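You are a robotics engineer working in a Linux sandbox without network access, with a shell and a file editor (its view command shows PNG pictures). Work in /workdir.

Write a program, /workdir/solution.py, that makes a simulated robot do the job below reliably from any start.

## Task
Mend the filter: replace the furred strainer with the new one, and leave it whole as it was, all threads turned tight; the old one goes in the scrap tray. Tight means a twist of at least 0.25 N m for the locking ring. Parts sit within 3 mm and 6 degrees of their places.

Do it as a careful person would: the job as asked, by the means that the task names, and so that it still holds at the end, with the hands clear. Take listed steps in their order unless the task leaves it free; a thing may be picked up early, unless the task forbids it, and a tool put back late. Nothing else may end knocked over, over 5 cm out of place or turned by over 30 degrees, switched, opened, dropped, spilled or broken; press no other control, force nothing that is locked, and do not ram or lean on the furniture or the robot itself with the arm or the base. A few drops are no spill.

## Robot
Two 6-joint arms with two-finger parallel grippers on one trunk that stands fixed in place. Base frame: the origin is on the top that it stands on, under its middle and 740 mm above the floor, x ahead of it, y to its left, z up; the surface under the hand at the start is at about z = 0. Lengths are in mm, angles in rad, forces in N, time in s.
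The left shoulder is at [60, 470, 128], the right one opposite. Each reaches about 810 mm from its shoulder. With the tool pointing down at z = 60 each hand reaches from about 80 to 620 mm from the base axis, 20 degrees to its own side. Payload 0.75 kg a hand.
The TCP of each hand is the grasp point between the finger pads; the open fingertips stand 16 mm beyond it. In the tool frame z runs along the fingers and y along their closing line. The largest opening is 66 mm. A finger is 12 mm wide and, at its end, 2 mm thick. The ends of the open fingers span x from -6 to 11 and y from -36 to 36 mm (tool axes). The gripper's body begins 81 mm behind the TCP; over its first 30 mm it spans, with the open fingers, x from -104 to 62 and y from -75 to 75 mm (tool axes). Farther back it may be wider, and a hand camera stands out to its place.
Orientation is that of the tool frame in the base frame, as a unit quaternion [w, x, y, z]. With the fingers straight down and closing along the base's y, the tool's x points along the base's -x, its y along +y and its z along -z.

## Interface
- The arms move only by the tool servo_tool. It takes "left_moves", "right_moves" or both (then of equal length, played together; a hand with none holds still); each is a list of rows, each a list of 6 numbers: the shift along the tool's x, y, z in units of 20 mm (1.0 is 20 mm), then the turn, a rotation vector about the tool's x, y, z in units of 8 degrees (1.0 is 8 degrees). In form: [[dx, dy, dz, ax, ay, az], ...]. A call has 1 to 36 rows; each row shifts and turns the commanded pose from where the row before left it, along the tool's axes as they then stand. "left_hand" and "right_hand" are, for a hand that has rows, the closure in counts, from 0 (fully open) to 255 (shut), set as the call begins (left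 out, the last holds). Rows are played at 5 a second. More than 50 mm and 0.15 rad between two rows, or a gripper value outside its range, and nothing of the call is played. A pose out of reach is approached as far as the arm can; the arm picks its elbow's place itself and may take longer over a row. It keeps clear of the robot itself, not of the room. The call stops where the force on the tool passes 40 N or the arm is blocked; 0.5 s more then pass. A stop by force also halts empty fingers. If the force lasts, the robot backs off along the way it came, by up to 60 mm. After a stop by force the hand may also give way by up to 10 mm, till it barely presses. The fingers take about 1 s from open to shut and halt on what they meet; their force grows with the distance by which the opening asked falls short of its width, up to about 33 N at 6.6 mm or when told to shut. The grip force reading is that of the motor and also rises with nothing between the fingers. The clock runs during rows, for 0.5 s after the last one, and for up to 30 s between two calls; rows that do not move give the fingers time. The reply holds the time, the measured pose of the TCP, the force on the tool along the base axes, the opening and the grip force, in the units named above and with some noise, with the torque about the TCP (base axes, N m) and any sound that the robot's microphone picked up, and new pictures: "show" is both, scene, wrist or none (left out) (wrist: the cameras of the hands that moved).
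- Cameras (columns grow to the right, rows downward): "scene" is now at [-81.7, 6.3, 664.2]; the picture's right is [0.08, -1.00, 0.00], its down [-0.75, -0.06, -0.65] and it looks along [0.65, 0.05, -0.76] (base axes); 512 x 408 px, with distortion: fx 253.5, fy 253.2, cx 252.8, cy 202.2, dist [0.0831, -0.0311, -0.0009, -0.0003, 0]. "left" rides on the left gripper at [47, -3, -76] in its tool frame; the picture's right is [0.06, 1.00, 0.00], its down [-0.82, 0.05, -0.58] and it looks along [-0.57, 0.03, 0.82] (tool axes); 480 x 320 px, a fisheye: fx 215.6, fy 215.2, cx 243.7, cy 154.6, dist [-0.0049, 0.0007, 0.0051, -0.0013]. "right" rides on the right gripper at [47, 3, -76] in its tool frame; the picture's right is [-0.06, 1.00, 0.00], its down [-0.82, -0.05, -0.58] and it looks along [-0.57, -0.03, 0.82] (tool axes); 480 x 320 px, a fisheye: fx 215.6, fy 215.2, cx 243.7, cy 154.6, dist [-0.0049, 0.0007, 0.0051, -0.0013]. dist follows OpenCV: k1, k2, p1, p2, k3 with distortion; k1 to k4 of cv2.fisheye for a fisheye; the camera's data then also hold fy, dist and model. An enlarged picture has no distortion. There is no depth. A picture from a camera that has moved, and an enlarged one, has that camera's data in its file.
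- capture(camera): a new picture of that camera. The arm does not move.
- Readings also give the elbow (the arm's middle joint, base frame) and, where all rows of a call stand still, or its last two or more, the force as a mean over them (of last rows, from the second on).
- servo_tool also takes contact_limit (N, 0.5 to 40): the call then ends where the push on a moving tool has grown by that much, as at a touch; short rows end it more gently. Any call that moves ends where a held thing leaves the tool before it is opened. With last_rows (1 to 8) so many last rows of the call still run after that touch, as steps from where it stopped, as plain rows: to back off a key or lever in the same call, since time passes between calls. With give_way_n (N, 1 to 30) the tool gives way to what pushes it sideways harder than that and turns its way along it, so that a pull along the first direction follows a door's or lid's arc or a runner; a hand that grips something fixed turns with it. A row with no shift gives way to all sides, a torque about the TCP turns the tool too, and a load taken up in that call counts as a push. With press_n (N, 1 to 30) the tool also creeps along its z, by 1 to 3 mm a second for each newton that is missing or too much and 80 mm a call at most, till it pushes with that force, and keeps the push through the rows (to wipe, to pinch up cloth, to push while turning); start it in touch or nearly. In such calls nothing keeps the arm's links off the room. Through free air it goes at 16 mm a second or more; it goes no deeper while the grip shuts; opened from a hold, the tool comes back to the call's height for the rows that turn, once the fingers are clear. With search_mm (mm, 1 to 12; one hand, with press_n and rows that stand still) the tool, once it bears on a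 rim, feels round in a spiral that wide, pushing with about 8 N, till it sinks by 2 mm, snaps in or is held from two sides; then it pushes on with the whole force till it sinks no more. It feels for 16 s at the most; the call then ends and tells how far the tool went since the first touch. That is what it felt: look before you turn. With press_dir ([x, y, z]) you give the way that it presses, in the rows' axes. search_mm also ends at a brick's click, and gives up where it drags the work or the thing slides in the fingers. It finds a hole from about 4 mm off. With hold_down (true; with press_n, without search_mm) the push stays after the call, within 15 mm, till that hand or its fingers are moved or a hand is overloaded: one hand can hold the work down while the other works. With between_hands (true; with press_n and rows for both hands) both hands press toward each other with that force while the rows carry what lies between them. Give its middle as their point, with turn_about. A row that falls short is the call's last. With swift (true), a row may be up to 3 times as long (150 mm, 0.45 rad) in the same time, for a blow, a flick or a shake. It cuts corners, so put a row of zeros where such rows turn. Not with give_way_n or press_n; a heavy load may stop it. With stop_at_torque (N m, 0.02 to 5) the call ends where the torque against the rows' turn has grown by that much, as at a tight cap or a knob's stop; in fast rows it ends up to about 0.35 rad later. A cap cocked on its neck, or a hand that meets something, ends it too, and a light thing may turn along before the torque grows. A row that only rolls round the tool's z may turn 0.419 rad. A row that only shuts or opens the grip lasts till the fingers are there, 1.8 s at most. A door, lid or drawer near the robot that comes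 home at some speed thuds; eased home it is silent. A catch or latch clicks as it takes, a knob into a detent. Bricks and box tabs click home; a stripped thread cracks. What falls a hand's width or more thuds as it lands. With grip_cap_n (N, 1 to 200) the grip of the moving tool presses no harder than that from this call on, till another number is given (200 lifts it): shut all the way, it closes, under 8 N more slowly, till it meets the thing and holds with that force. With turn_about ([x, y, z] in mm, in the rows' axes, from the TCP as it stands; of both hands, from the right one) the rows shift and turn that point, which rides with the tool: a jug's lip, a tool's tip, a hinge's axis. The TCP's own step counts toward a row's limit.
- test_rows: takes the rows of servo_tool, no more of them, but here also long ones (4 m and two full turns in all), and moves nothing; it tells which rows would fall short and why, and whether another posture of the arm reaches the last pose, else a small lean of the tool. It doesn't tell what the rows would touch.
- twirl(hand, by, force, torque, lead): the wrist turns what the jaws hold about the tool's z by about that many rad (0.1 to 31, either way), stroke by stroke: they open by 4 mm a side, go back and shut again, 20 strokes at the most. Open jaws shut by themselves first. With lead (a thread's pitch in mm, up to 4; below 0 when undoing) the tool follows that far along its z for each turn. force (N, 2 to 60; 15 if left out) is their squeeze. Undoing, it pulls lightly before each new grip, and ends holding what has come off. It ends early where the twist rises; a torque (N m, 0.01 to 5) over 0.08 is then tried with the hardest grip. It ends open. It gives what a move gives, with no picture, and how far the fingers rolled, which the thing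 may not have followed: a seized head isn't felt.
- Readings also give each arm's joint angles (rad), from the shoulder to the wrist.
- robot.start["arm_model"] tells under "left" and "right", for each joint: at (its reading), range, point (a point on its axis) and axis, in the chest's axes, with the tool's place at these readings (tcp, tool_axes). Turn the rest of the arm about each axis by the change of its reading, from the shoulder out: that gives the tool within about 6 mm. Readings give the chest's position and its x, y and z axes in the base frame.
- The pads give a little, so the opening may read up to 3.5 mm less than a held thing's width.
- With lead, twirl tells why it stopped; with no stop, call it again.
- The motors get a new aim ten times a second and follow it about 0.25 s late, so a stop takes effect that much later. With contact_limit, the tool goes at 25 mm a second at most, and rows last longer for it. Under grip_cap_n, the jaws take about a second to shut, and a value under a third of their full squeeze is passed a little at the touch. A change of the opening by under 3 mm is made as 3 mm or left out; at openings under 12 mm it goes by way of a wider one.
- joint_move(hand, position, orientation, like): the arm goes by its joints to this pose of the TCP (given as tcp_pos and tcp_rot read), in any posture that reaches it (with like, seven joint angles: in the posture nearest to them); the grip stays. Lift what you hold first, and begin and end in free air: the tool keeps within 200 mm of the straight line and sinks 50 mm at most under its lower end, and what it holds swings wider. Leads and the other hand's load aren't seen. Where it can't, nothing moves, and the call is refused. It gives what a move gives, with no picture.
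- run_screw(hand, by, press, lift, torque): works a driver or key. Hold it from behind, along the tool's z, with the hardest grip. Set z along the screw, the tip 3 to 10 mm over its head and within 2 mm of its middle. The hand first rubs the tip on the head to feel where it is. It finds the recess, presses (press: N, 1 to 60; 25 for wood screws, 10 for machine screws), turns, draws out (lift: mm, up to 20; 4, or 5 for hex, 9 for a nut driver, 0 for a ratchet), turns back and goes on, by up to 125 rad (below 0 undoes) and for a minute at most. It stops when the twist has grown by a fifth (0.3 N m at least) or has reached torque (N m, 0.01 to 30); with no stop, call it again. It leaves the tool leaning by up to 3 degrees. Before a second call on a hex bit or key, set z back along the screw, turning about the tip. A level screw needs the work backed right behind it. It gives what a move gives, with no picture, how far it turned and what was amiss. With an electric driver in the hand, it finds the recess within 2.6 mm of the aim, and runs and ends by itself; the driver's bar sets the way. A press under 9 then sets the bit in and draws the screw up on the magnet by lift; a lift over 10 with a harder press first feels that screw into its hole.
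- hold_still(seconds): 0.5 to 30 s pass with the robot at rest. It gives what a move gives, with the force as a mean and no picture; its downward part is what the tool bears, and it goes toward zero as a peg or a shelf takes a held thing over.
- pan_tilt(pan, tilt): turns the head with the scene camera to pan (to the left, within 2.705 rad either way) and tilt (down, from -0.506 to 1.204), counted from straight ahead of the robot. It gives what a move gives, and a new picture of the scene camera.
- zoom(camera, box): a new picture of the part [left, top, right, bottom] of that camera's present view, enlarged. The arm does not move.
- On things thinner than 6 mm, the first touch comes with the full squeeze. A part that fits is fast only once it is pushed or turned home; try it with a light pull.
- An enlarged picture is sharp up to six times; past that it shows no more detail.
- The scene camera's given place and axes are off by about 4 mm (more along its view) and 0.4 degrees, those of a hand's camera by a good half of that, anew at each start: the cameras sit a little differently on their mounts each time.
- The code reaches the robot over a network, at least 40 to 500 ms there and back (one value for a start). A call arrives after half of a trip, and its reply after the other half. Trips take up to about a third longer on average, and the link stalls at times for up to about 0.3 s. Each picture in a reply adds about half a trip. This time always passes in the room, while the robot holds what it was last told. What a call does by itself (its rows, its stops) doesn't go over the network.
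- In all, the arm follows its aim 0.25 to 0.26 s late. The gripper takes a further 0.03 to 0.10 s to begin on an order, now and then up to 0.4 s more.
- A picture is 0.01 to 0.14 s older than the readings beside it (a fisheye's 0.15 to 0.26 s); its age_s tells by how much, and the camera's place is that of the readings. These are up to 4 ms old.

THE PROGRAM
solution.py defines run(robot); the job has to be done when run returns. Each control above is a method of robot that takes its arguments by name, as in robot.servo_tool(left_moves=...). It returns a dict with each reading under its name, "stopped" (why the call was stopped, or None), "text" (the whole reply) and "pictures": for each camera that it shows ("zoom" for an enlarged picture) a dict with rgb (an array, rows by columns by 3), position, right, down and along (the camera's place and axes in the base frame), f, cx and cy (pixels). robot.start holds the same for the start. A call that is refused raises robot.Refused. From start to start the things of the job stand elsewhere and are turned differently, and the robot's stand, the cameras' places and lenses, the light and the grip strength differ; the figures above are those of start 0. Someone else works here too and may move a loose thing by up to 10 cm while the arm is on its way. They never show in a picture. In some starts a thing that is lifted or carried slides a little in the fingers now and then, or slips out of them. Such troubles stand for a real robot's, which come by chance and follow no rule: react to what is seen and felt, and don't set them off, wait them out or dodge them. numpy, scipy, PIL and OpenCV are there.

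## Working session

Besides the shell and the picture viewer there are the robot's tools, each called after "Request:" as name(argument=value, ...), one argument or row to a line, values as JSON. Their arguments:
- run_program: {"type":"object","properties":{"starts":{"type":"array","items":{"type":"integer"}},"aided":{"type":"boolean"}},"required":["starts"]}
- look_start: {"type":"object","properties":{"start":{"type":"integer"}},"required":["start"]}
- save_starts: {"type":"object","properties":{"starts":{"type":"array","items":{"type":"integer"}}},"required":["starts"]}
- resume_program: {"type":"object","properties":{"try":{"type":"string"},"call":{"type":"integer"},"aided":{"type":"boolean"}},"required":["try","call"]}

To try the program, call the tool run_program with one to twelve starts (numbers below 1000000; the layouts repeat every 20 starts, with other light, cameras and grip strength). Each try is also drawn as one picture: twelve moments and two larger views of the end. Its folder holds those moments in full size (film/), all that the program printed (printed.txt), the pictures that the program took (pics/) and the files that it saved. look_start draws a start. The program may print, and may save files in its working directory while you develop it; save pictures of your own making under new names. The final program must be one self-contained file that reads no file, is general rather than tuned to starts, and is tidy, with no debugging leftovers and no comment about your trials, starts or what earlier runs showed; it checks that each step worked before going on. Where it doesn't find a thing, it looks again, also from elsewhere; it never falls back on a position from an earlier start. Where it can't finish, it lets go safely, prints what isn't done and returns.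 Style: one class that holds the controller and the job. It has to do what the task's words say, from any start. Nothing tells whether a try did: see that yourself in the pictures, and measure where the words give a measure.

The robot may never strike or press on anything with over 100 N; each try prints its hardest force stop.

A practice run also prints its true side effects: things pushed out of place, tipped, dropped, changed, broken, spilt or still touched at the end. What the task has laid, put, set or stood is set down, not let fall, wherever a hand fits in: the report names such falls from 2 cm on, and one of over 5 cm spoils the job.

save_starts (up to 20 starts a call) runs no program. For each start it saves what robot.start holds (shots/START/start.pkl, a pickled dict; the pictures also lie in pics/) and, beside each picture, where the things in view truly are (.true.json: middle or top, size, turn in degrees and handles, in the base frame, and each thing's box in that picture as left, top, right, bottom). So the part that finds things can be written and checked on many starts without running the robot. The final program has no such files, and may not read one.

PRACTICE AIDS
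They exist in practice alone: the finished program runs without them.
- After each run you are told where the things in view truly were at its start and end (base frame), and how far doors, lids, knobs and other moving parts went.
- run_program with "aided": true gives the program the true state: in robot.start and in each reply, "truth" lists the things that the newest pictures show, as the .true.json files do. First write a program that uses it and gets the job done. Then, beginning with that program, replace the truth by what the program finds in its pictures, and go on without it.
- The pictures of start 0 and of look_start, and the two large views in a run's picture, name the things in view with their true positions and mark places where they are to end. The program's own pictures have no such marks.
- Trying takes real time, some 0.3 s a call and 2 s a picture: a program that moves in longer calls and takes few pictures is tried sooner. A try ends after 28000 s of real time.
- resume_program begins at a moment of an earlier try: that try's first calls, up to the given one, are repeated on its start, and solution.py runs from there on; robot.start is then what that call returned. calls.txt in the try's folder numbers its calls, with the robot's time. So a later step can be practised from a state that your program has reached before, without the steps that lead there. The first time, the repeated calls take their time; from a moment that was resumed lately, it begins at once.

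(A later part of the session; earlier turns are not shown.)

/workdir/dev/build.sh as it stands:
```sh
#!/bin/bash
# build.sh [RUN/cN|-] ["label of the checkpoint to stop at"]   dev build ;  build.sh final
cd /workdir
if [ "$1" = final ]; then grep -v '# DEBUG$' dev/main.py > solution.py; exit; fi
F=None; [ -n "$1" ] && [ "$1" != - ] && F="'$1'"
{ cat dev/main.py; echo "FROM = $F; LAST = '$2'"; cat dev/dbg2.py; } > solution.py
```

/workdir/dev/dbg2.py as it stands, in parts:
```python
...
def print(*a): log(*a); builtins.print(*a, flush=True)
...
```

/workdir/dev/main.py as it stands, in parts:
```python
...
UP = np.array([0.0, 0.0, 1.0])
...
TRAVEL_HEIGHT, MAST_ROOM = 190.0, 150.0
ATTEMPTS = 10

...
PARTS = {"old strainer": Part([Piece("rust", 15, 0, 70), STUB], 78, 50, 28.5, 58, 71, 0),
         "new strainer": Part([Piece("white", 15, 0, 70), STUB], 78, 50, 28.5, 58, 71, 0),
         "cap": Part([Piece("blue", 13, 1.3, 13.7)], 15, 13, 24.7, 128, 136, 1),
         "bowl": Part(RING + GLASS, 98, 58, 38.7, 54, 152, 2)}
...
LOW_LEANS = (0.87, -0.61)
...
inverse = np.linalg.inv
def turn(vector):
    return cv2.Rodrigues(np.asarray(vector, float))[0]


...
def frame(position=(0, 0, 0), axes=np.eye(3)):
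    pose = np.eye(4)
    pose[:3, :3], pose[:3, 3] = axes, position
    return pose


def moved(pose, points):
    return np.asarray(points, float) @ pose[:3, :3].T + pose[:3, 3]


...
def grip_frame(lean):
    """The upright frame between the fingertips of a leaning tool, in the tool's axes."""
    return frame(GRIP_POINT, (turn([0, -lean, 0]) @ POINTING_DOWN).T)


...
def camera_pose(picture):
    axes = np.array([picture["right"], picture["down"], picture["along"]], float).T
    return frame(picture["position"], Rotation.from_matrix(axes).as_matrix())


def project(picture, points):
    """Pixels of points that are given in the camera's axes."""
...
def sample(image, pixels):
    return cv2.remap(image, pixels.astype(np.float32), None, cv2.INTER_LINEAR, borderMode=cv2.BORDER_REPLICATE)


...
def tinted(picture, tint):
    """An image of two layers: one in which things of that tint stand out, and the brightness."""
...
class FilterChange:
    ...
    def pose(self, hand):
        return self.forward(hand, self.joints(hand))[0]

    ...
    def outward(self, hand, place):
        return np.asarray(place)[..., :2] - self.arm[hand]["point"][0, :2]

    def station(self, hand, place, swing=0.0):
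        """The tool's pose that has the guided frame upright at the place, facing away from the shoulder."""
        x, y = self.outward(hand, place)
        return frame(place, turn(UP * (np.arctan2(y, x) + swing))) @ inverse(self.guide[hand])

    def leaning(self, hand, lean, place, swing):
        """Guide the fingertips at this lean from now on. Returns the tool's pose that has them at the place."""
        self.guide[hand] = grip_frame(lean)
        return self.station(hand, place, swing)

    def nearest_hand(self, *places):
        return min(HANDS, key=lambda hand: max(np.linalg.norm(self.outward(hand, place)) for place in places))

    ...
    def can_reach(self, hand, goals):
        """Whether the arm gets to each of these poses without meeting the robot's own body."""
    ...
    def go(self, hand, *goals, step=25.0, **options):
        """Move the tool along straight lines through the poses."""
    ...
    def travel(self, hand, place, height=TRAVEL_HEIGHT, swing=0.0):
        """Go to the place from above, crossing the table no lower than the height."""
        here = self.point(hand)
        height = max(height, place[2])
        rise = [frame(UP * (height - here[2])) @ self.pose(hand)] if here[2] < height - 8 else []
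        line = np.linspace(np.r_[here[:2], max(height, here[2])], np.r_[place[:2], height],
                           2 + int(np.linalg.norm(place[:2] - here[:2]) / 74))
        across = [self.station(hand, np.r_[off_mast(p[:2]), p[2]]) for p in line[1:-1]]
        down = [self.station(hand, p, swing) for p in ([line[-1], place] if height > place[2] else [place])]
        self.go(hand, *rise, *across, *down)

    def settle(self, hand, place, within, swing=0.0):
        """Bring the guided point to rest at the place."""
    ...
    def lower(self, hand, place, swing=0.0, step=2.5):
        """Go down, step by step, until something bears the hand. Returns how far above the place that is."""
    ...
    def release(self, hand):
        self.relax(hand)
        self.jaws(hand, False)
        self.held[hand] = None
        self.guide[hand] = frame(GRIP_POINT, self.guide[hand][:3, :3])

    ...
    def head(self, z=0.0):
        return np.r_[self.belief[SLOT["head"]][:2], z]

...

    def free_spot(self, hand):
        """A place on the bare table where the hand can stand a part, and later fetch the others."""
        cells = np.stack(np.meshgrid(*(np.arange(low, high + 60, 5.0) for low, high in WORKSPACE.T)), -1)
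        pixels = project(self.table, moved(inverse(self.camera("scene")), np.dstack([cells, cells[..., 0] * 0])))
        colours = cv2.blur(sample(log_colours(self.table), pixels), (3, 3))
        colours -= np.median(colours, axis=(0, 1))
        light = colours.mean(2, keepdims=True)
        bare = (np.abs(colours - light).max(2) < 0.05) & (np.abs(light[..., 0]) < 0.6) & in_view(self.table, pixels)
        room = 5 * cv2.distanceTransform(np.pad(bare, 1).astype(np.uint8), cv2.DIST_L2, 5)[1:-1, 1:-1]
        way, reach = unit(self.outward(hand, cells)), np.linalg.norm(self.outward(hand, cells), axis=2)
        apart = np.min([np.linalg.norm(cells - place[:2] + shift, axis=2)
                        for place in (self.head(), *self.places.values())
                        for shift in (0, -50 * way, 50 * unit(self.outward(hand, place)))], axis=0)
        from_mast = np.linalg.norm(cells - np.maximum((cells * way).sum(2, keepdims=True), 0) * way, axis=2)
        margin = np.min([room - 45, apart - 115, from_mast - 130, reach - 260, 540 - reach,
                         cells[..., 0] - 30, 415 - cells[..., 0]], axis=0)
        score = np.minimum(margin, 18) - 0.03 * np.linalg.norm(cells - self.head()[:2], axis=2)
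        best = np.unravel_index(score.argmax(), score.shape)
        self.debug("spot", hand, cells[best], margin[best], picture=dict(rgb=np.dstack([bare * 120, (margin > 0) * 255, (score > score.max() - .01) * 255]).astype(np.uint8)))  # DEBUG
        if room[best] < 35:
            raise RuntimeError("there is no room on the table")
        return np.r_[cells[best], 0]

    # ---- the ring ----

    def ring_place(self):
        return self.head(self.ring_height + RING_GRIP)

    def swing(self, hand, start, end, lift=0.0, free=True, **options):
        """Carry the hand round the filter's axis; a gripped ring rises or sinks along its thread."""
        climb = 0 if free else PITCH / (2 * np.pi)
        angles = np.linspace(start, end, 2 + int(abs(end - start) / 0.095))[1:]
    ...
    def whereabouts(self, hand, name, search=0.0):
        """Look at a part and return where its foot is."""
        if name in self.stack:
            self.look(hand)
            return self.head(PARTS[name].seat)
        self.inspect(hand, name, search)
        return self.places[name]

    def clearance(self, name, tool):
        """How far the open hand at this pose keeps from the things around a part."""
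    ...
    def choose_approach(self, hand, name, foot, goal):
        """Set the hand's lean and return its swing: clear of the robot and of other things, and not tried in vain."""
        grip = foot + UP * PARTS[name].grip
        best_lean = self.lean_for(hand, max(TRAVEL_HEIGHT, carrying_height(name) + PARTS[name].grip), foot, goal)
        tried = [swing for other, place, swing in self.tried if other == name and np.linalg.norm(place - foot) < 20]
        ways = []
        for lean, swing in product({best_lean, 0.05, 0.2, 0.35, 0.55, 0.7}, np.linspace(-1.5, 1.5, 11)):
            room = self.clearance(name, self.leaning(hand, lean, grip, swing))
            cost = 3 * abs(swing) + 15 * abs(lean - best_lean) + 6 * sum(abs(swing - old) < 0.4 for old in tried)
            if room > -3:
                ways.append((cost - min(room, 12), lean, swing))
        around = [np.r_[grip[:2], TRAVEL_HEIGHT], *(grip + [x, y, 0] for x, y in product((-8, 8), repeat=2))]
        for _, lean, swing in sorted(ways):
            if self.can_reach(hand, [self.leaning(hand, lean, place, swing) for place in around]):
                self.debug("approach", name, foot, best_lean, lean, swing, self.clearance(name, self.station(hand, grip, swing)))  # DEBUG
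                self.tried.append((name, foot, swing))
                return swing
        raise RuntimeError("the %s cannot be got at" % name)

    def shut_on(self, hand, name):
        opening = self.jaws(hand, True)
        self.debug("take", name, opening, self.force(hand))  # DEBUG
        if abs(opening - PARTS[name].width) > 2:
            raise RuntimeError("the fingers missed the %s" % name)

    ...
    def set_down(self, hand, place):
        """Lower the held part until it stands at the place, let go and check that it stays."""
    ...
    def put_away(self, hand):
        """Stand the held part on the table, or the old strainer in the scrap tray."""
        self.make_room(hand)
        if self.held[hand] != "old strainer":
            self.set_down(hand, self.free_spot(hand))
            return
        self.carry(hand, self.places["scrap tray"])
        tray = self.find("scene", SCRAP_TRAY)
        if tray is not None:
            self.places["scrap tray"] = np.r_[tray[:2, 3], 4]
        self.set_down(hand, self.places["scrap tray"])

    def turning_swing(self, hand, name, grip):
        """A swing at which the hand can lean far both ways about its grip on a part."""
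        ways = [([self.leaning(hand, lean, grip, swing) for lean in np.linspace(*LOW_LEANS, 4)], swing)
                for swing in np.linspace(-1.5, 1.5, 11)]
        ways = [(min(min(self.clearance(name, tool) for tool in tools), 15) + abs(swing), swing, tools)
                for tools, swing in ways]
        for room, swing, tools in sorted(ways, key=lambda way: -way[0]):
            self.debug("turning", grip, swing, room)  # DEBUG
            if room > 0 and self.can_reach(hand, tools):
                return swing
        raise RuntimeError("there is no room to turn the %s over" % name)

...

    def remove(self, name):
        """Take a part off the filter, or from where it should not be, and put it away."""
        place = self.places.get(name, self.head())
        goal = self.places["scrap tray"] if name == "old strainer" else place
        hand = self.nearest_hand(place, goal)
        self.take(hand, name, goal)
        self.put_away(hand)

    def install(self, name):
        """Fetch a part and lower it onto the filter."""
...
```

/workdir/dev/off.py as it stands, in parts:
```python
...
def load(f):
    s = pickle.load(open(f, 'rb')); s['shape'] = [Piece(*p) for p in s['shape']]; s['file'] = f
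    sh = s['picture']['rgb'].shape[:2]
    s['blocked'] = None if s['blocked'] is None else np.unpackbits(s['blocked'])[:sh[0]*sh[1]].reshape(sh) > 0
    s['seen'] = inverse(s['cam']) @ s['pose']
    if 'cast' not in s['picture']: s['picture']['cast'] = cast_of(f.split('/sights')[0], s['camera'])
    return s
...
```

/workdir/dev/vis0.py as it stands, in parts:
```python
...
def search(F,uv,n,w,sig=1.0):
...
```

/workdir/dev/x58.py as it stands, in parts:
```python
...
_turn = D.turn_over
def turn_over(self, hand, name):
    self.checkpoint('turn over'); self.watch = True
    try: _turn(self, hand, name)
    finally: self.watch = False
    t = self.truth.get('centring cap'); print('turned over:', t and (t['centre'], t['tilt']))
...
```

```bash
cd /workdir && grep -n -E "spot|CHECKPOINT" runs/059_start132/log.txt | cut -c1-150; sed -n '/===== turn over/,$p' runs/059_start132/log.txt | cut -c1-170 | grep -v "sight\|surprise" | head -60; python3 -c "
import pickle,numpy as np
s=pickle.load(open('shots/132/start.pkl','rb')); print(np.round(s['arm_model']['right']['range'],2).tolist())"
```

```text
1:CHECKPOINT c0 call 0 clock 441.7 real 549 ===== stock
17:CHECKPOINT c1 call 19 clock 450.6 real 568 ===== remove old strainer
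68:CHECKPOINT c2 call 64 clock 520.1 real 633 ===== install new strainer
119:CHECKPOINT c3 call 112 clock 587.4 real 701 ===== install cap
191:[178] spot right [370. -50.] 17.93 dbg/178_51.jpg
211:CHECKPOINT c4 call 197 clock 699.6 real 833 ===== turn over
285:CHECKPOINT c5 call 242 clock 771.5 real 902 ===== stock
287:CHECKPOINT c6 call 244 clock 773.9 real 903 ===== stock
CHECKPOINT c4 call 197 clock 699.6 real 833 ===== turn over
[197] turning [372.03 -48.4   16.64] -1.5 16.5 
      [199] cap ([371.0, -52.0, 8.0], 180) point [369.97 -47.47  29.87] F [-1.5 -5.9 -0.3] 65.5
      part cap [372.2  -48.02   3.95] tilt [-0.15  0.04] err [1.18 3.99 3.45] true tilt 180
      [201] cap ([371.0, -52.0, 8.0], 180) point [374.97 -50.15  25.1 ] F [-2.4 -6.2  0.5] 65.5
      [202] cap ([371.0, -52.0, 8.0], 180) point [372.63 -46.94  18.93] F [-2.9 -7.   1.1] 65.5
      [203] cap ([371.0, -52.0, 8.0], 180) point [371.19 -49.5   15.89] F [0.3 2.  0.8] 65.5
      [204] cap ([371.0, -52.0, 8.0], 180) point [371.67 -46.98  17.3 ] F [ 2.5  6.6 -1.6] 65.5
      [205] cap ([371.0, -52.0, 8.0], 180) point [371.65 -46.97  17.4 ] F [ 2.2  7.8 -0.9] 65.5
      [206] cap ([371.0, -52.0, 8.0], 180) point [371.63 -47.96  16.58] F [ 2.3  7.5 -1. ] 65.5
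[206] settle 5 [ 0.57 -0.05  0.38] 
      [207] cap ([371.0, -52.0, 8.0], 180) point [372.24 -48.66  16.87] F [1.4 3.8 1.4] 24.6
[207] take cap 24.6 [1.4 3.8 1.4] 
      [208] cap ([363.0, -43.0, 35.0], 95) point [369.98 -43.68  38.21] F [-8.  -3.8  4.3] 24.6
      [209] cap ([363.0, -47.0, 31.0], 94) point [370.01 -47.66  33.8 ] F [-1.3  1.7  5.2] 24.6
[209] lower 35.71 [-2.19  0.35 -1.91] [-1.3  1.7  5.2] 
      [210] cap ([365.0, -48.0, 29.0], 95) point [372.22 -47.93  31.66] F [-0.9  0.8  2.5] 24.6
[210] lower 33.21 [ 0.02  0.08 -1.55] [-0.9  0.8  2.5] 
      [211] cap ([366.0, -48.0, 28.0], 95) point [373.89 -48.62  30.66] F [-2.9  0.8  5.9] 24.6
[211] lower 30.71 [ 1.69 -0.61 -0.06] [-2.9  0.8  5.9] 
      [212] cap ([366.0, -48.0, 27.0], 94) point [373.2  -48.4   29.28] F [-1.5  0.7  6.5] 24.6
[212] lower 28.21 [ 1.   -0.38  1.07] [-1.5  0.7  6.5] 
      [213] cap ([365.0, -48.0, 24.0], 94) point [372.69 -48.83  26.15] F [-6.5 -5.3  4.5] 24.6
[213] lower 25.71 [ 0.49 -0.81  0.44] [-6.5 -5.3  4.5] 
      [214] cap ([366.0, -48.0, 22.0], 95) point [373.88 -48.1   24.33] F [-0.3  0.4  6.9] 24.6
[214] lower 23.21 [ 1.68 -0.08  1.12] [-0.3  0.4  6.9] 
      [215] cap ([364.0, -48.0, 16.0], 94) point [371.44 -48.43  18.24] F [-3.4 -0.9  4.8] 24.6
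[215] lower 20.71 [-0.76 -0.41 -2.47] [-3.4 -0.9  4.8] 
      [216] cap ([364.0, -48.0, 15.0], 94) point [371.52 -48.53  17.35] F [-8.1 -5.6  3.9] 24.6
[216] lower 18.21 [-0.68 -0.51 -0.86] [-8.1 -5.6  3.9] 
      [217] cap ([364.0, -48.0, 13.0], 94) point [371.75 -48.63  15.7 ] F [-7.2 -5.7  5.9] 24.6
[217] lower 15.71 [-0.45 -0.61 -0.01] [-7.2 -5.7  5.9] 
      [218] cap ([364.0, -48.0, 13.0], 94) point [371.96 -48.33  15.65] F [-4.5 -2.4  7.8] 24.6
[218] lower 13.21 [-0.25 -0.31  2.44] [-4.5 -2.4  7.8] 
      [219] cap ([364.0, -47.0, 13.0], 94) point [371.97 -47.88  15.28] F [-7.5 -8.2 12.6] 24.6
[219] lower 10.71 [-0.23  0.13  4.57] [-7.5 -8.2 12.6] 
      [220] cap ([365.0, -46.0, 13.0], 94) point [372.74 -46.44  15.42] F [-2.1  1.   3.9] 24.6
      [221] cap ([367.0, -45.0, 13.0], 90) point [374.51 -46.64  14.7 ] F [-2.8 -0.5  2. ] 65.9
      [222] cap ([367.0, -45.0, 13.0], 90) point [375.46 -48.99  19.34] F [ 0.6  2.  -2.4] 65.9
      [223] cap ([367.0, -45.0, 13.0], 90) point [367.56 -48.45  16.32] F [-2.3 -6.8  0.9] 65.9
      [224] cap ([367.0, -45.0, 13.0], 90) point [369.48 -44.76  17.31] F [-2.2 -3.7  2.6] 65.9
      [225] cap ([367.0, -45.0, 13.0], 90) point [368.73 -43.15  22.33] F [ 3.   7.2 -2.6] 65.9
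      [226] cap ([367.0, -45.0, 13.0], 90) point [367.91 -44.95  18.5 ] F [0.4 2.  2.1] 65.9
[226] settle 3 [-0.35 -0.11 -1.55] 
      [227] cap ([366.0, -48.0, 13.0], 89) point [367.69 -45.81  16.79] F [-0.7 -2.1  0.9] 25.0
[227] take cap 25.0 [-0.7 -2.1  0.9] 
      [228] cap ([373.0, -54.0, 31.0], 4) point [375.69 -51.35  31.94] F [-5.7 -4.1  0.5] 24.6
      [229] cap ([368.0, -46.0, 28.0], 4) point [370.69 -43.8   28.98] F [ 1.2 -0.2  1.9] 24.6
[229] lower 29.44 [-1.51  4.21 -0.46] [ 1.2 -0.2  1.9] 
      [230] cap ([367.0, -48.0, 26.0], 3) point [369.83 -45.33  27.18] F [0.3 0.3 1.5] 24.6
[230] lower 26.94 [-2.37  2.69  0.23] [0.3 0.3 1.5] 
      [231] cap ([369.0, -51.0, 23.0], 3) point [371.24 -48.35  24.27] F [0.6 1.6 1.5] 24.6
[231] lower 24.44 [-0.96 -0.34 -0.18] [0.6 1.6 1.5] 
      [232] cap ([370.0, -51.0, 19.0], 4) point [372.77 -48.82  20.62] F [1.3 1.6 0.8] 24.6
[232] lower 21.94 [ 0.57 -0.8  -1.33] [1.3 1.6 0.8] 
      [233] cap ([369.0, -51.0, 18.0], 3) point [371.44 -48.31  19.06] F [-5.7 -4.9  0.5] 24.6
[233] lower 19.44 [-0.76 -0.29 -0.38] [-5.7 -4.9  0.5] 
      [234] cap ([370.0, -49.0, 17.0], 3) point [373.64 -47.06  18.67] F [-1.5 -0.5  1.5] 24.6
[234] lower 16.94 [1.44 0.96 1.73] [-1.5 -0.5  1.5] 
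      [235] cap ([369.0, -51.0, 12.0], 4) point [372.11 -48.95  13.5 ] F [1.3 1.1 1.3] 24.6
[[-3.05, 3.05], [-1.82, 1.22], [0.0, 0.0], [0.03, 3.11], [-3.05, 3.05], [-1.83, 2.2], [-3.05, 3.05]]
```

View /workdir/runs/059_start132/film.png

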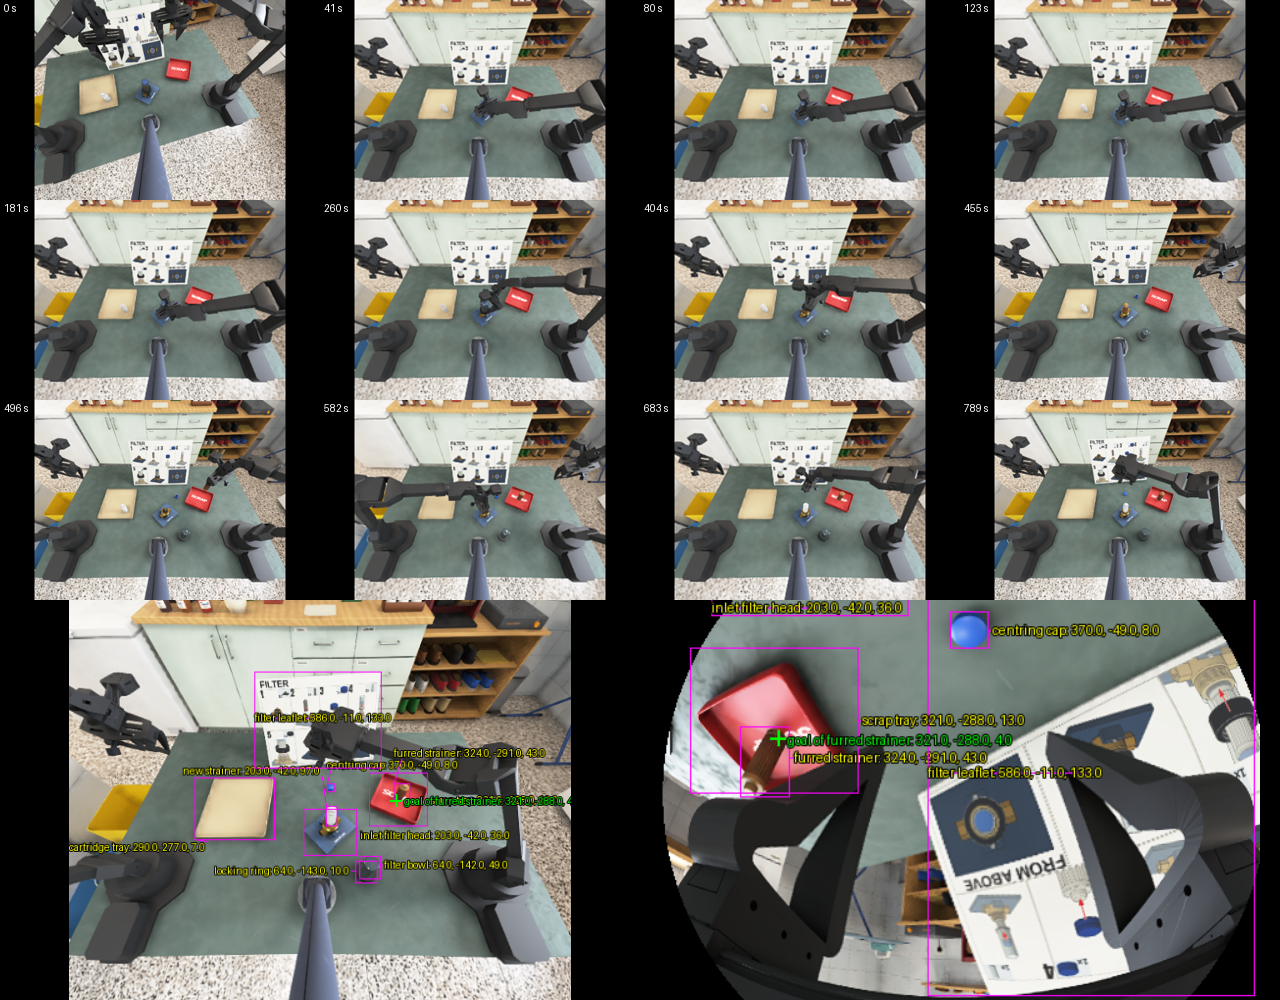

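```bash
cd /workdir && python3 - <<'E'
p='dev/main.py'; s=open(p).read()
def swap(a,b,new):
    global s
    i=s.index(a); j=s.index(b,i); s=s[:i]+new+s[j:]
swap('    def station(self','    def nearest_hand(','''    def station(self, hand, place, swing=0.0, lean=None):
        """The tool's pose that has the guided frame, or leaning fingertips, at the place, facing from the shoulder."""
        x, y = self.outward(hand, place)
        guide = self.guide[hand] if lean is None else grip_frame(lean)
        return frame(place, turn(UP * (np.arctan2(y, x) + swing))) @ inverse(guide)

''')
s=s.replace('room = self.clearance(name, self.leaning(hand, lean, grip, swing))','room = self.clearance(name, self.station(hand, grip, swing, lean))')
s=s.replace('''            if self.can_reach(hand, [self.leaning(hand, lean, place, swing) for place in around]):
''','''            if self.can_reach(hand, [self.station(hand, place, swing, lean) for place in around]):
                self.guide[hand] = grip_frame(lean)
''')
s=s.replace('''        height = max(height, place[2])
        rise = [frame(UP * (height - here[2])) @ self.pose(hand)] if here[2] < height - 8 else []
        line = np.linspace(np.r_[here[:2], max(height, here[2])], np.r_[place[:2], height],
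''','''        rise = [frame(UP * (height - here[2])) @ self.pose(hand)] if here[2] < height - 8 else []
        line = np.linspace(np.r_[here[:2], max(height, here[2])], np.r_[place[:2], max(height, place[2])],
''')
s=s.replace('''    def free_spot(self, hand):
        """A place on the bare table where the hand can stand a part, and later fetch the others."""''','''    def free_spots(self, hand):
        """Places on the bare table where the hand can stand a part and later fetch the others, the best first."""''')
swap('        best = np.unravel_index(score','    # ---- the ring ----','''        fit = (room > 35) & (margin > -60)
        if not fit.any():
            raise RuntimeError("there is no room on the table")
        self.debug("spot", hand, cells[fit][score[fit].argmax()], margin[fit][score[fit].argmax()], fit.sum(), picture=dict(rgb=np.dstack([bare * 120, (margin > 0) * 255, (score > score.max() - .01) * 255]).astype(np.uint8)))  # DEBUG
        return np.pad(cells[fit][np.argsort(-score[fit])], ((0, 0), (0, 1)))

''')
s=s.replace('self.set_down(hand, self.free_spot(hand))','self.set_down(hand, self.free_spots(hand)[0])')
swap('    def turning_swing(','    def remove(self, name)','''    def turning_place(self, hand, name):
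        """A free spot near the robot, and a swing at which the hand can lean far both ways there."""
        spots = self.free_spots(hand)
        for spot, swing in product(spots[spots[:, 0] < 280][::15], (1.5, -1.5, 1.0, -1.0, 0.5, -0.5)):
            tools = [self.station(hand, spot + UP * z, swing, lean)
                     for z, lean in product((PARTS[name].grip, TRAVEL_HEIGHT), LOW_LEANS)]
            if min(self.clearance(name, tool) for tool in tools) > 20 and self.can_reach(hand, tools):
                self.debug("turning", spot, swing)  # DEBUG
                return spot, swing
        raise RuntimeError("there is no room to turn the %s over" % name)

    def turn_over(self, hand):
        """Stand a low part on the table and turn it upside down, by two quarter turns with a new grip in between."""
        name = self.held[hand]
        part, (forth, back) = PARTS[name], LOW_LEANS
        spot, swing = self.turning_place(hand, name)
        station = partial(self.station, hand, swing=swing)
        self.set_down(hand, spot)
        self.go(hand, self.station(hand, spot + UP * TRAVEL_HEIGHT), station(spot + UP * TRAVEL_HEIGHT, lean=forth),
                station(spot + UP * (part.top + 18), lean=forth))
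        grip = self.whereabouts(hand, name) + UP * part.grip
        ahead = (station(grip) @ self.guide[hand])[:3, 0]
        for place in (grip, grip + (part.top / 2 - part.grip) * ahead):
            self.guide[hand] = grip_frame(forth)
            self.go(hand, station(place + UP * 8))
            self.settle(hand, place, 1.0, swing)
            self.shut_on(hand, name)
            self.go(hand, station(grip + UP * 12), station(grip + UP * 12, lean=back))
            self.guide[hand] = grip_frame(back)
            self.lower(hand, grip, swing)
            self.release(hand)
            self.go(hand, station(grip + UP * 8))

''')
s=s.replace('''                self.put_away(hand)
                self.turn_over(hand, name)
''','''                self.turn_over(hand)
''')
open(p,'w').write(s)
E
cat > dev/t_turn.py <<'E'
import sys, glob, re, pickle, time, numpy as np
src = open('/workdir/dev/main.py').read(); M = {}; exec(src, M); globals().update(M)
class T(FilterChange):
    def debug(self, *a, **k): pass
    def call(self, name, **k): self.n += 1; return {'text': ''}
for log in sorted(glob.glob('/workdir/runs/04[12]_start*/log.txt')):
    L = open(log).read()
    m = re.search(r'CHECKPOINT (c\d+) .*===== install cap', L)
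    if not m: continue
    d = T.__new__(T); d.__dict__.update(pickle.load(open(log.replace('log.txt', m.group(1) + '.pkl'), 'rb'))); d.n = 0
    hand = d.nearest_hand(d.head(), d.places['cap']); d.places.pop('cap'); d.held[hand] = 'cap'
    t = time.time()
    try: r = d.turning_place(hand, 'cap')
    except RuntimeError as e: r = e
    print(log.split('/')[-2], m.group(1), hand, d.head()[:2].round(), 'bowl', d.places['bowl'][:2].round(), d.free_spots(hand)[0][:2], r, '%.1fs' % (time.time() - t))
E
python3 dev/t_turn.py; grep -h "\] spot" runs/04[12]_start*/log.txt | awk '{print $(NF-1)}' | sort -n | head -5 | tr '\n' ' '
```

```text
041_start63 c8 left [400.  61.] bowl [265.  -7.] [175. 155.] (array([175., 155.,   0.]), -1.5) 0.1s
041_start64 c6 left [317.  66.] bowl [191.   4.] [130. 180.] (array([130., 180.,   0.]), -1.0) 0.0s
041_start65 c6 right [241. -87.] bowl [  85. -139.] [ 335. -415.] (array([   5., -245.,    0.]), 1.0) 0.5s
041_start66 c6 right [266. -19.] bowl [ 115. -105.] [ 330. -400.] (array([  30., -225.,    0.]), 1.0) 0.1s
041_start67 c6 right [299. -58.] bowl [ 390. -159.] [150. -50.] (array([135., -95.,   0.]), 0.5) 0.1s
041_start68 c6 right [150. -59.] bowl [316. -14.] [  45. -195.] (array([  45., -195.,    0.]), 1.0) 0.0s
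041_start69 c6 left [196.  55.] bowl [356.  98.] [ 50. 140.] (array([ 50., 140.,   0.]), -0.5) 0.1s
041_start70 c6 right [228. -70.] bowl [  76. -130.] [ 335. -425.] (array([   5., -240.,    0.]), 1.0) 0.2s
041_start71 c6 left [343.  77.] bowl [211.  29.] [160. 205.] (array([160., 205.,   0.]), -1.5) 0.0s
041_start72 c6 right [199. -39.] bowl [ 328. -118.] [  60. -140.] (array([  60., -140.,    0.]), 0.5) 0.1s
041_start73 c6 left [294. 122.] bowl [171.  63.] [ 50. 190.] (array([ 50., 190.,   0.]), -1.5) 0.1s
042_start74 c6 right [ 264. -128.] bowl [140. -79.] [  35. -205.] (array([  35., -205.,    0.]), 1.0) 0.1s
042_start75 c6 left [203.  31.] bowl [354.  83.] [ 65. 135.] (array([ 65., 135.,   0.]), -0.5) 0.0s
042_start76 c6 left [255.  49.] bowl [100. 111.] [400. 120.] (array([175., 240.,   0.]), 1.0) 0.1s
042_start77 c6 left [211.  50.] bowl [361. 119.] [ 65. 135.] (array([ 65., 135.,   0.]), -0.5) 0.0s
042_start78 c6 left [373.  40.] bowl [250. -16.] [160. 145.] (array([160., 145.,   0.]), -1.5) 0.0s
042_start79 c6 left [393.  66.] bowl [256.  17.] [165. 180.] (array([165., 180.,   0.]), 1.5) 0.1s
042_start80 c6 right [309. -34.] bowl [174. -10.] [ 185. -190.] (array([ 100., -195.,    0.]), 1.5) 0.1s
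042_start81 c8 right [373. -10.] bowl [216.  -9.] [ 185. -190.] (array([ 115., -170.,    0.]), -0.5) 0.1s
042_start82 c6 left [299.  11.] bowl [171. -41.] [110. 135.] (array([110., 135.,   0.]), -1.0) 0.0s
042_start83 c6 left [403.  56.] bowl [266.   3.] [170. 160.] (array([170., 160.,   0.]), -1.5) 0.0s
042_start84 c6 left [321.  67.] bowl [195.   8.] [130. 180.] (array([130., 180.,   0.]), -1.0) 0.1s
042_start85 c6 right [239. -87.] bowl [  80. -124.] [ 335. -415.] (array([   5., -230.,    0.]), 1.0) 0.3s
5.0 13.54 17.95 17.95 17.95 
```

```bash
cd /workdir && sed -i 's/def turn_over(self, hand, name):/def turn_over(self, hand):/; s/_turn(self, hand, name)/_turn(self, hand)/' dev/x58.py && dev/build.sh - "install bowl" && cat dev/x58.py >> solution.py && sed -i 's/^ATTEMPTS = 10/ATTEMPTS = 3/' solution.py && python3 -m py_compile solution.py
```

```text
(no output)
```

Request:
resume_program(
  try="057_start132",
  call=227,
  aided=true,
)

```text
start 132: the program ran to its end; ended at 834 s after 287 calls; force stops 0; side effects: none; picture: runs/060_start132/film.png
truly, at the start (base frame, mm): inlet filter head middle [208.0, -27.0, 36.0], turned -45.0 degrees; new strainer middle [230.0, 222.0, 43.0], turned -90.0 degrees; centring cap middle [208.0, -27.0, 136.0], turned -45.0 degrees; filter bowl middle [208.0, -27.0, 103.0], turned -45.0 degrees; locking ring middle [208.0, -27.0, 54.0], turned -45.0 degrees; furred strainer middle [208.0, -27.0, 97.0], turned -45.0 degrees; scrap top [320.0, -288.0, 4.0], turned -118.0 degrees; scrap tray middle [320.0, -288.0, 13.0], turned -118.0 degrees; cartridge tray middle [290.0, 277.0, 7.0], turned -90.0 degrees; filter leaflet middle [555.0, -15.0, 133.0], turned -89.0 degrees
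truly, at the end (base frame, mm): inlet filter head middle [203.0, -42.0, 36.0], turned -48.0 degrees; new strainer middle [203.0, -42.0, 97.0], turned -109.0 degrees; centring cap middle [203.0, -42.0, 136.0], turned 92.0 degrees; filter bowl middle [64.0, -142.0, 49.0], turned 24.0 degrees; locking ring middle [64.0, -143.0, 10.0], turned 24.0 degrees; furred strainer middle [322.0, -292.0, 43.0], turned -76.0 degrees; scrap top [321.0, -288.0, 4.0], turned -118.0 degrees; cartridge tray middle [290.0, 277.0, 7.0], turned -90.0 degrees; scrap tray middle [321.0, -288.0, 13.0], turned -118.0 degrees; filter leaflet middle [555.0, -15.0, 133.0], turned -89.0 degrees
turned over: ([-10.0, -243.0, 8.0], 0)
Trouble: the cap did not go on.
```

```bash
cd /workdir && cat > dev/t_rust.py <<'E'
import glob, json, os, re, pickle, numpy as np
from PIL import Image
exec(open('/workdir/dev/main.py').read())
def load(f):
    j = json.load(open(f.replace('.png', '.json'))); j['rgb'] = np.array(Image.open(f).convert('RGB')); return j
trays = {}
for f in glob.glob('/workdir/shots/*/pics/000_scene.true.json'):
    n = int(f.split('/')[-3]); T = json.load(open(f)); T = T if isinstance(T, list) else list(T.values())[0]
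    for t in T:
        if t['name'] in ('scrap tray', 'scrap'): trays[n % 20] = np.r_[(t.get('centre') or t.get('top') or t.get('middle'))[:2], 4]
def score(p, tray):
    line = np.arange(-54, 55, 3.0)
    cells = np.stack(np.meshgrid(line, line, 11), -1)[:, :, 0] + tray
    level = sample(tinted(p, 'rust'), project(p, moved(inverse(camera_pose(p)), cells)))[..., 0]
    return np.median(level), (level > np.median(level) + 0.1).mean(), np.quantile(level, 0.97) - np.median(level)
E0, E1 = [], []
for r in sorted(glob.glob('/workdir/runs/04[1-38]_start*') + glob.glob('/workdir/runs/05[27]_start*') + glob.glob('/workdir/runs/035_start*')):
    n = int(r.split('start')[1]); fs = sorted(glob.glob(r + '/pics/*_scene.png'), key=lambda f: int(os.path.basename(f).split('_')[0]))
    if n % 20 not in trays: continue
    E0.append((n, *score(load(fs[1]), trays[n % 20]))); E1.append((n, *score(load(fs[-1]), trays[n % 20])))
np.set_printoptions(precision=3, suppress=True)
E0, E1 = np.array(E0), np.array(E1); print(len(E0))
print('empty, highest', E0[np.argsort(-E0[:, 3])[:4]].tolist().__repr__()[:0], E0[np.argsort(-E0[:, 3])[:4]]); print('filled, lowest', E1[np.argsort(E1[:, 3])[:6]])
E
python3 dev/t_rust.py
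```

```text
Traceback (most recent call last):
  File "/workdir/dev/t_rust.py", line 9, in <module>
    for t in T:
             ^
TypeError: 'float' object is not iterable
```

```bash
cd /workdir; ls dev | head -100; wc -l dev/main.py; cat dev/build.sh
```

```text
base.py
base2.py
build.sh
col.py
core.py
dbg.py
dbg2.py
e1.py
e10.py
e11.py
e12.py
e13.py
e2.py
e3.py
e4.py
e5.py
e6.py
e7.py
e8.py
e9.py
ex.py
final_043.py
final_048.py
final_052.py
fit0.py
kin.py
main.py
main_025.py
main_029.py
main_031.py
main_035.py
main_040.py
main_041b.py
main_042.py
main_043.py
main_048.py
main_052.py
mont.py
mount.pkl
off.py
plot.py
t_all.py
t_appr.py
t_cast.py
t_col.py
t_disc.py
t_find.py
t_load.py
t_rust.py
t_show.py
t_sight.py
t_top.py
t_turn.py
t_white.py
t_white2.py
tint.py
vis0.py
x1.py
x2.py
x26.py
x27.py
x3.py
x31.py
x32.py
x33.py
x36.py
x37.py
x38.py
x39.py
x40.py
x45.py
x46.py
x47.py
x49.py
x53.py
x58.py
1243 dev/main.py
#!/bin/bash
# build.sh [RUN/cN|-] ["label of the checkpoint to stop at"]   dev build ;  build.sh final
cd /workdir
if [ "$1" = final ]; then grep -v '# DEBUG$' dev/main.py > solution.py; exit; fi
F=None; [ -n "$1" ] && [ "$1" != - ] && F="'$1'"
{ cat dev/main.py; echo "FROM = $F; LAST = '$2'"; cat dev/dbg2.py; } > solution.py
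```

```bash
cd /workdir; diff dev/main_052.py dev/main.py
```

```text
69a70,71
> # The farthest that the hand can lean either way with its fingertips near the table.
> LOW_LEANS = (0.87, -0.61)
439,440c441,442
<     def station(self, hand, place, swing=0.0):
<         """The tool's pose that has the guided frame upright at the place, facing away from the shoulder."""
---
>     def station(self, hand, place, swing=0.0, lean=None):
>         """The tool's pose that has the guided frame, or leaning fingertips, at the place, facing from the shoulder."""
442c444,445
<         return frame(place, turn(UP * (np.arctan2(y, x) + swing))) @ inverse(self.guide[hand])
---
>         guide = self.guide[hand] if lean is None else grip_frame(lean)
>         return frame(place, turn(UP * (np.arctan2(y, x) + swing))) @ inverse(guide)
544d546
<         height = max(height, place[2])
546c548
<         line = np.linspace(np.r_[here[:2], max(height, here[2])], np.r_[place[:2], height],
---
>         line = np.linspace(np.r_[here[:2], max(height, here[2])], np.r_[place[:2], max(height, place[2])],
571c573
<     def lower(self, hand, place, step=2.5):
---
>     def lower(self, hand, place, swing=0.0, step=2.5):
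575c577
<             self.go(hand, self.station(hand, np.r_[place[:2], z]))
---
>             self.go(hand, self.station(hand, np.r_[place[:2], z], swing))
807,808c809,810
<     def free_spot(self, hand):
<         """A place on the bare table where the hand can stand a part, and later fetch the others."""
---
>     def free_spots(self, hand):
>         """Places on the bare table where the hand can stand a part and later fetch the others, the best first."""
824,826c826,827
<         best = np.unravel_index(score.argmax(), score.shape)
<         self.debug("spot", hand, cells[best], margin[best], picture=dict(rgb=np.dstack([bare * 120, (margin > 0) * 255, (score > score.max() - .01) * 255]).astype(np.uint8)))  # DEBUG
<         if room[best] < 35:
---
>         fit = (room > 35) & (margin > -60)
>         if not fit.any():
828c829,830
<         return np.r_[cells[best], 0]
---
>         self.debug("spot", hand, cells[fit][score[fit].argmax()], margin[fit][score[fit].argmax()], fit.sum(), picture=dict(rgb=np.dstack([bare * 120, (margin > 0) * 255, (score > score.max() - .01) * 255]).astype(np.uint8)))  # DEBUG
>         return np.pad(cells[fit][np.argsort(-score[fit])], ((0, 0), (0, 1)))
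1001,1002c1003
<             self.guide[hand] = grip_frame(lean)
<             room = self.clearance(name, self.station(hand, grip, swing))
---
>             room = self.clearance(name, self.station(hand, grip, swing, lean))
1008,1009c1009,1010
<             self.guide[hand] = grip_frame(lean)
<             if self.can_reach(hand, [self.station(hand, place, swing) for place in around]):
---
>             if self.can_reach(hand, [self.station(hand, place, swing, lean) for place in around]):
>                 self.guide[hand] = grip_frame(lean)
1014a1016,1021
>     def shut_on(self, hand, name):
>         opening = self.jaws(hand, True)
>         self.debug("take", name, opening, self.force(hand))  # DEBUG
>         if abs(opening - PARTS[name].width) > 2:
>             raise RuntimeError("the fingers missed the %s" % name)
> 
1029,1032c1036
<         opening = self.jaws(hand, True)
<         self.debug("take", name, opening, self.force(hand))  # DEBUG
<         if abs(opening - part.width) > 2:
<             raise RuntimeError("the fingers missed the %s" % name)
---
>         self.shut_on(hand, name)
1090c1094
<             self.set_down(hand, self.free_spot(hand))
---
>             self.set_down(hand, self.free_spots(hand)[0])
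1097a1102,1134
>     def turning_place(self, hand, name):
>         """A free spot near the robot, and a swing at which the hand can lean far both ways there."""
>         spots = self.free_spots(hand)
>         for spot, swing in product(spots[spots[:, 0] < 280][::15], (1.5, -1.5, 1.0, -1.0, 0.5, -0.5)):
>             tools = [self.station(hand, spot + UP * z, swing, lean)
>                      for z, lean in product((PARTS[name].grip, TRAVEL_HEIGHT), LOW_LEANS)]
>             if min(self.clearance(name, tool) for tool in tools) > 20 and self.can_reach(hand, tools):
>                 self.debug("turning", spot, swing)  # DEBUG
>                 return spot, swing
>         raise RuntimeError("there is no room to turn the %s over" % name)
> 
>     def turn_over(self, hand):
>         """Stand a low part on the table and turn it upside down, by two quarter turns with a new grip in between."""
>         name = self.held[hand]
>         part, (forth, back) = PARTS[name], LOW_LEANS
>         spot, swing = self.turning_place(hand, name)
>         station = partial(self.station, hand, swing=swing)
>         self.set_down(hand, spot)
>         self.go(hand, self.station(hand, spot + UP * TRAVEL_HEIGHT), station(spot + UP * TRAVEL_HEIGHT, lean=forth),
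>                 station(spot + UP * (part.top + 18), lean=forth))
>         grip = self.whereabouts(hand, name) + UP * part.grip
>         ahead = (station(grip) @ self.guide[hand])[:3, 0]
>         for place in (grip, grip + (part.top / 2 - part.grip) * ahead):
>             self.guide[hand] = grip_frame(forth)
>             self.go(hand, station(place + UP * 8))
>             self.settle(hand, place, 1.0, swing)
>             self.shut_on(hand, name)
>             self.go(hand, station(grip + UP * 12), station(grip + UP * 12, lean=back))
>             self.guide[hand] = grip_frame(back)
>             self.lower(hand, grip, swing)
>             self.release(hand)
>             self.go(hand, station(grip + UP * 8))
> 
1122c1159,1161
<             raise RuntimeError("the %s does not go on" % name)
---
>             if name == "cap":
>                 self.turn_over(hand)
>             raise RuntimeError("the %s did not go on" % name)
```

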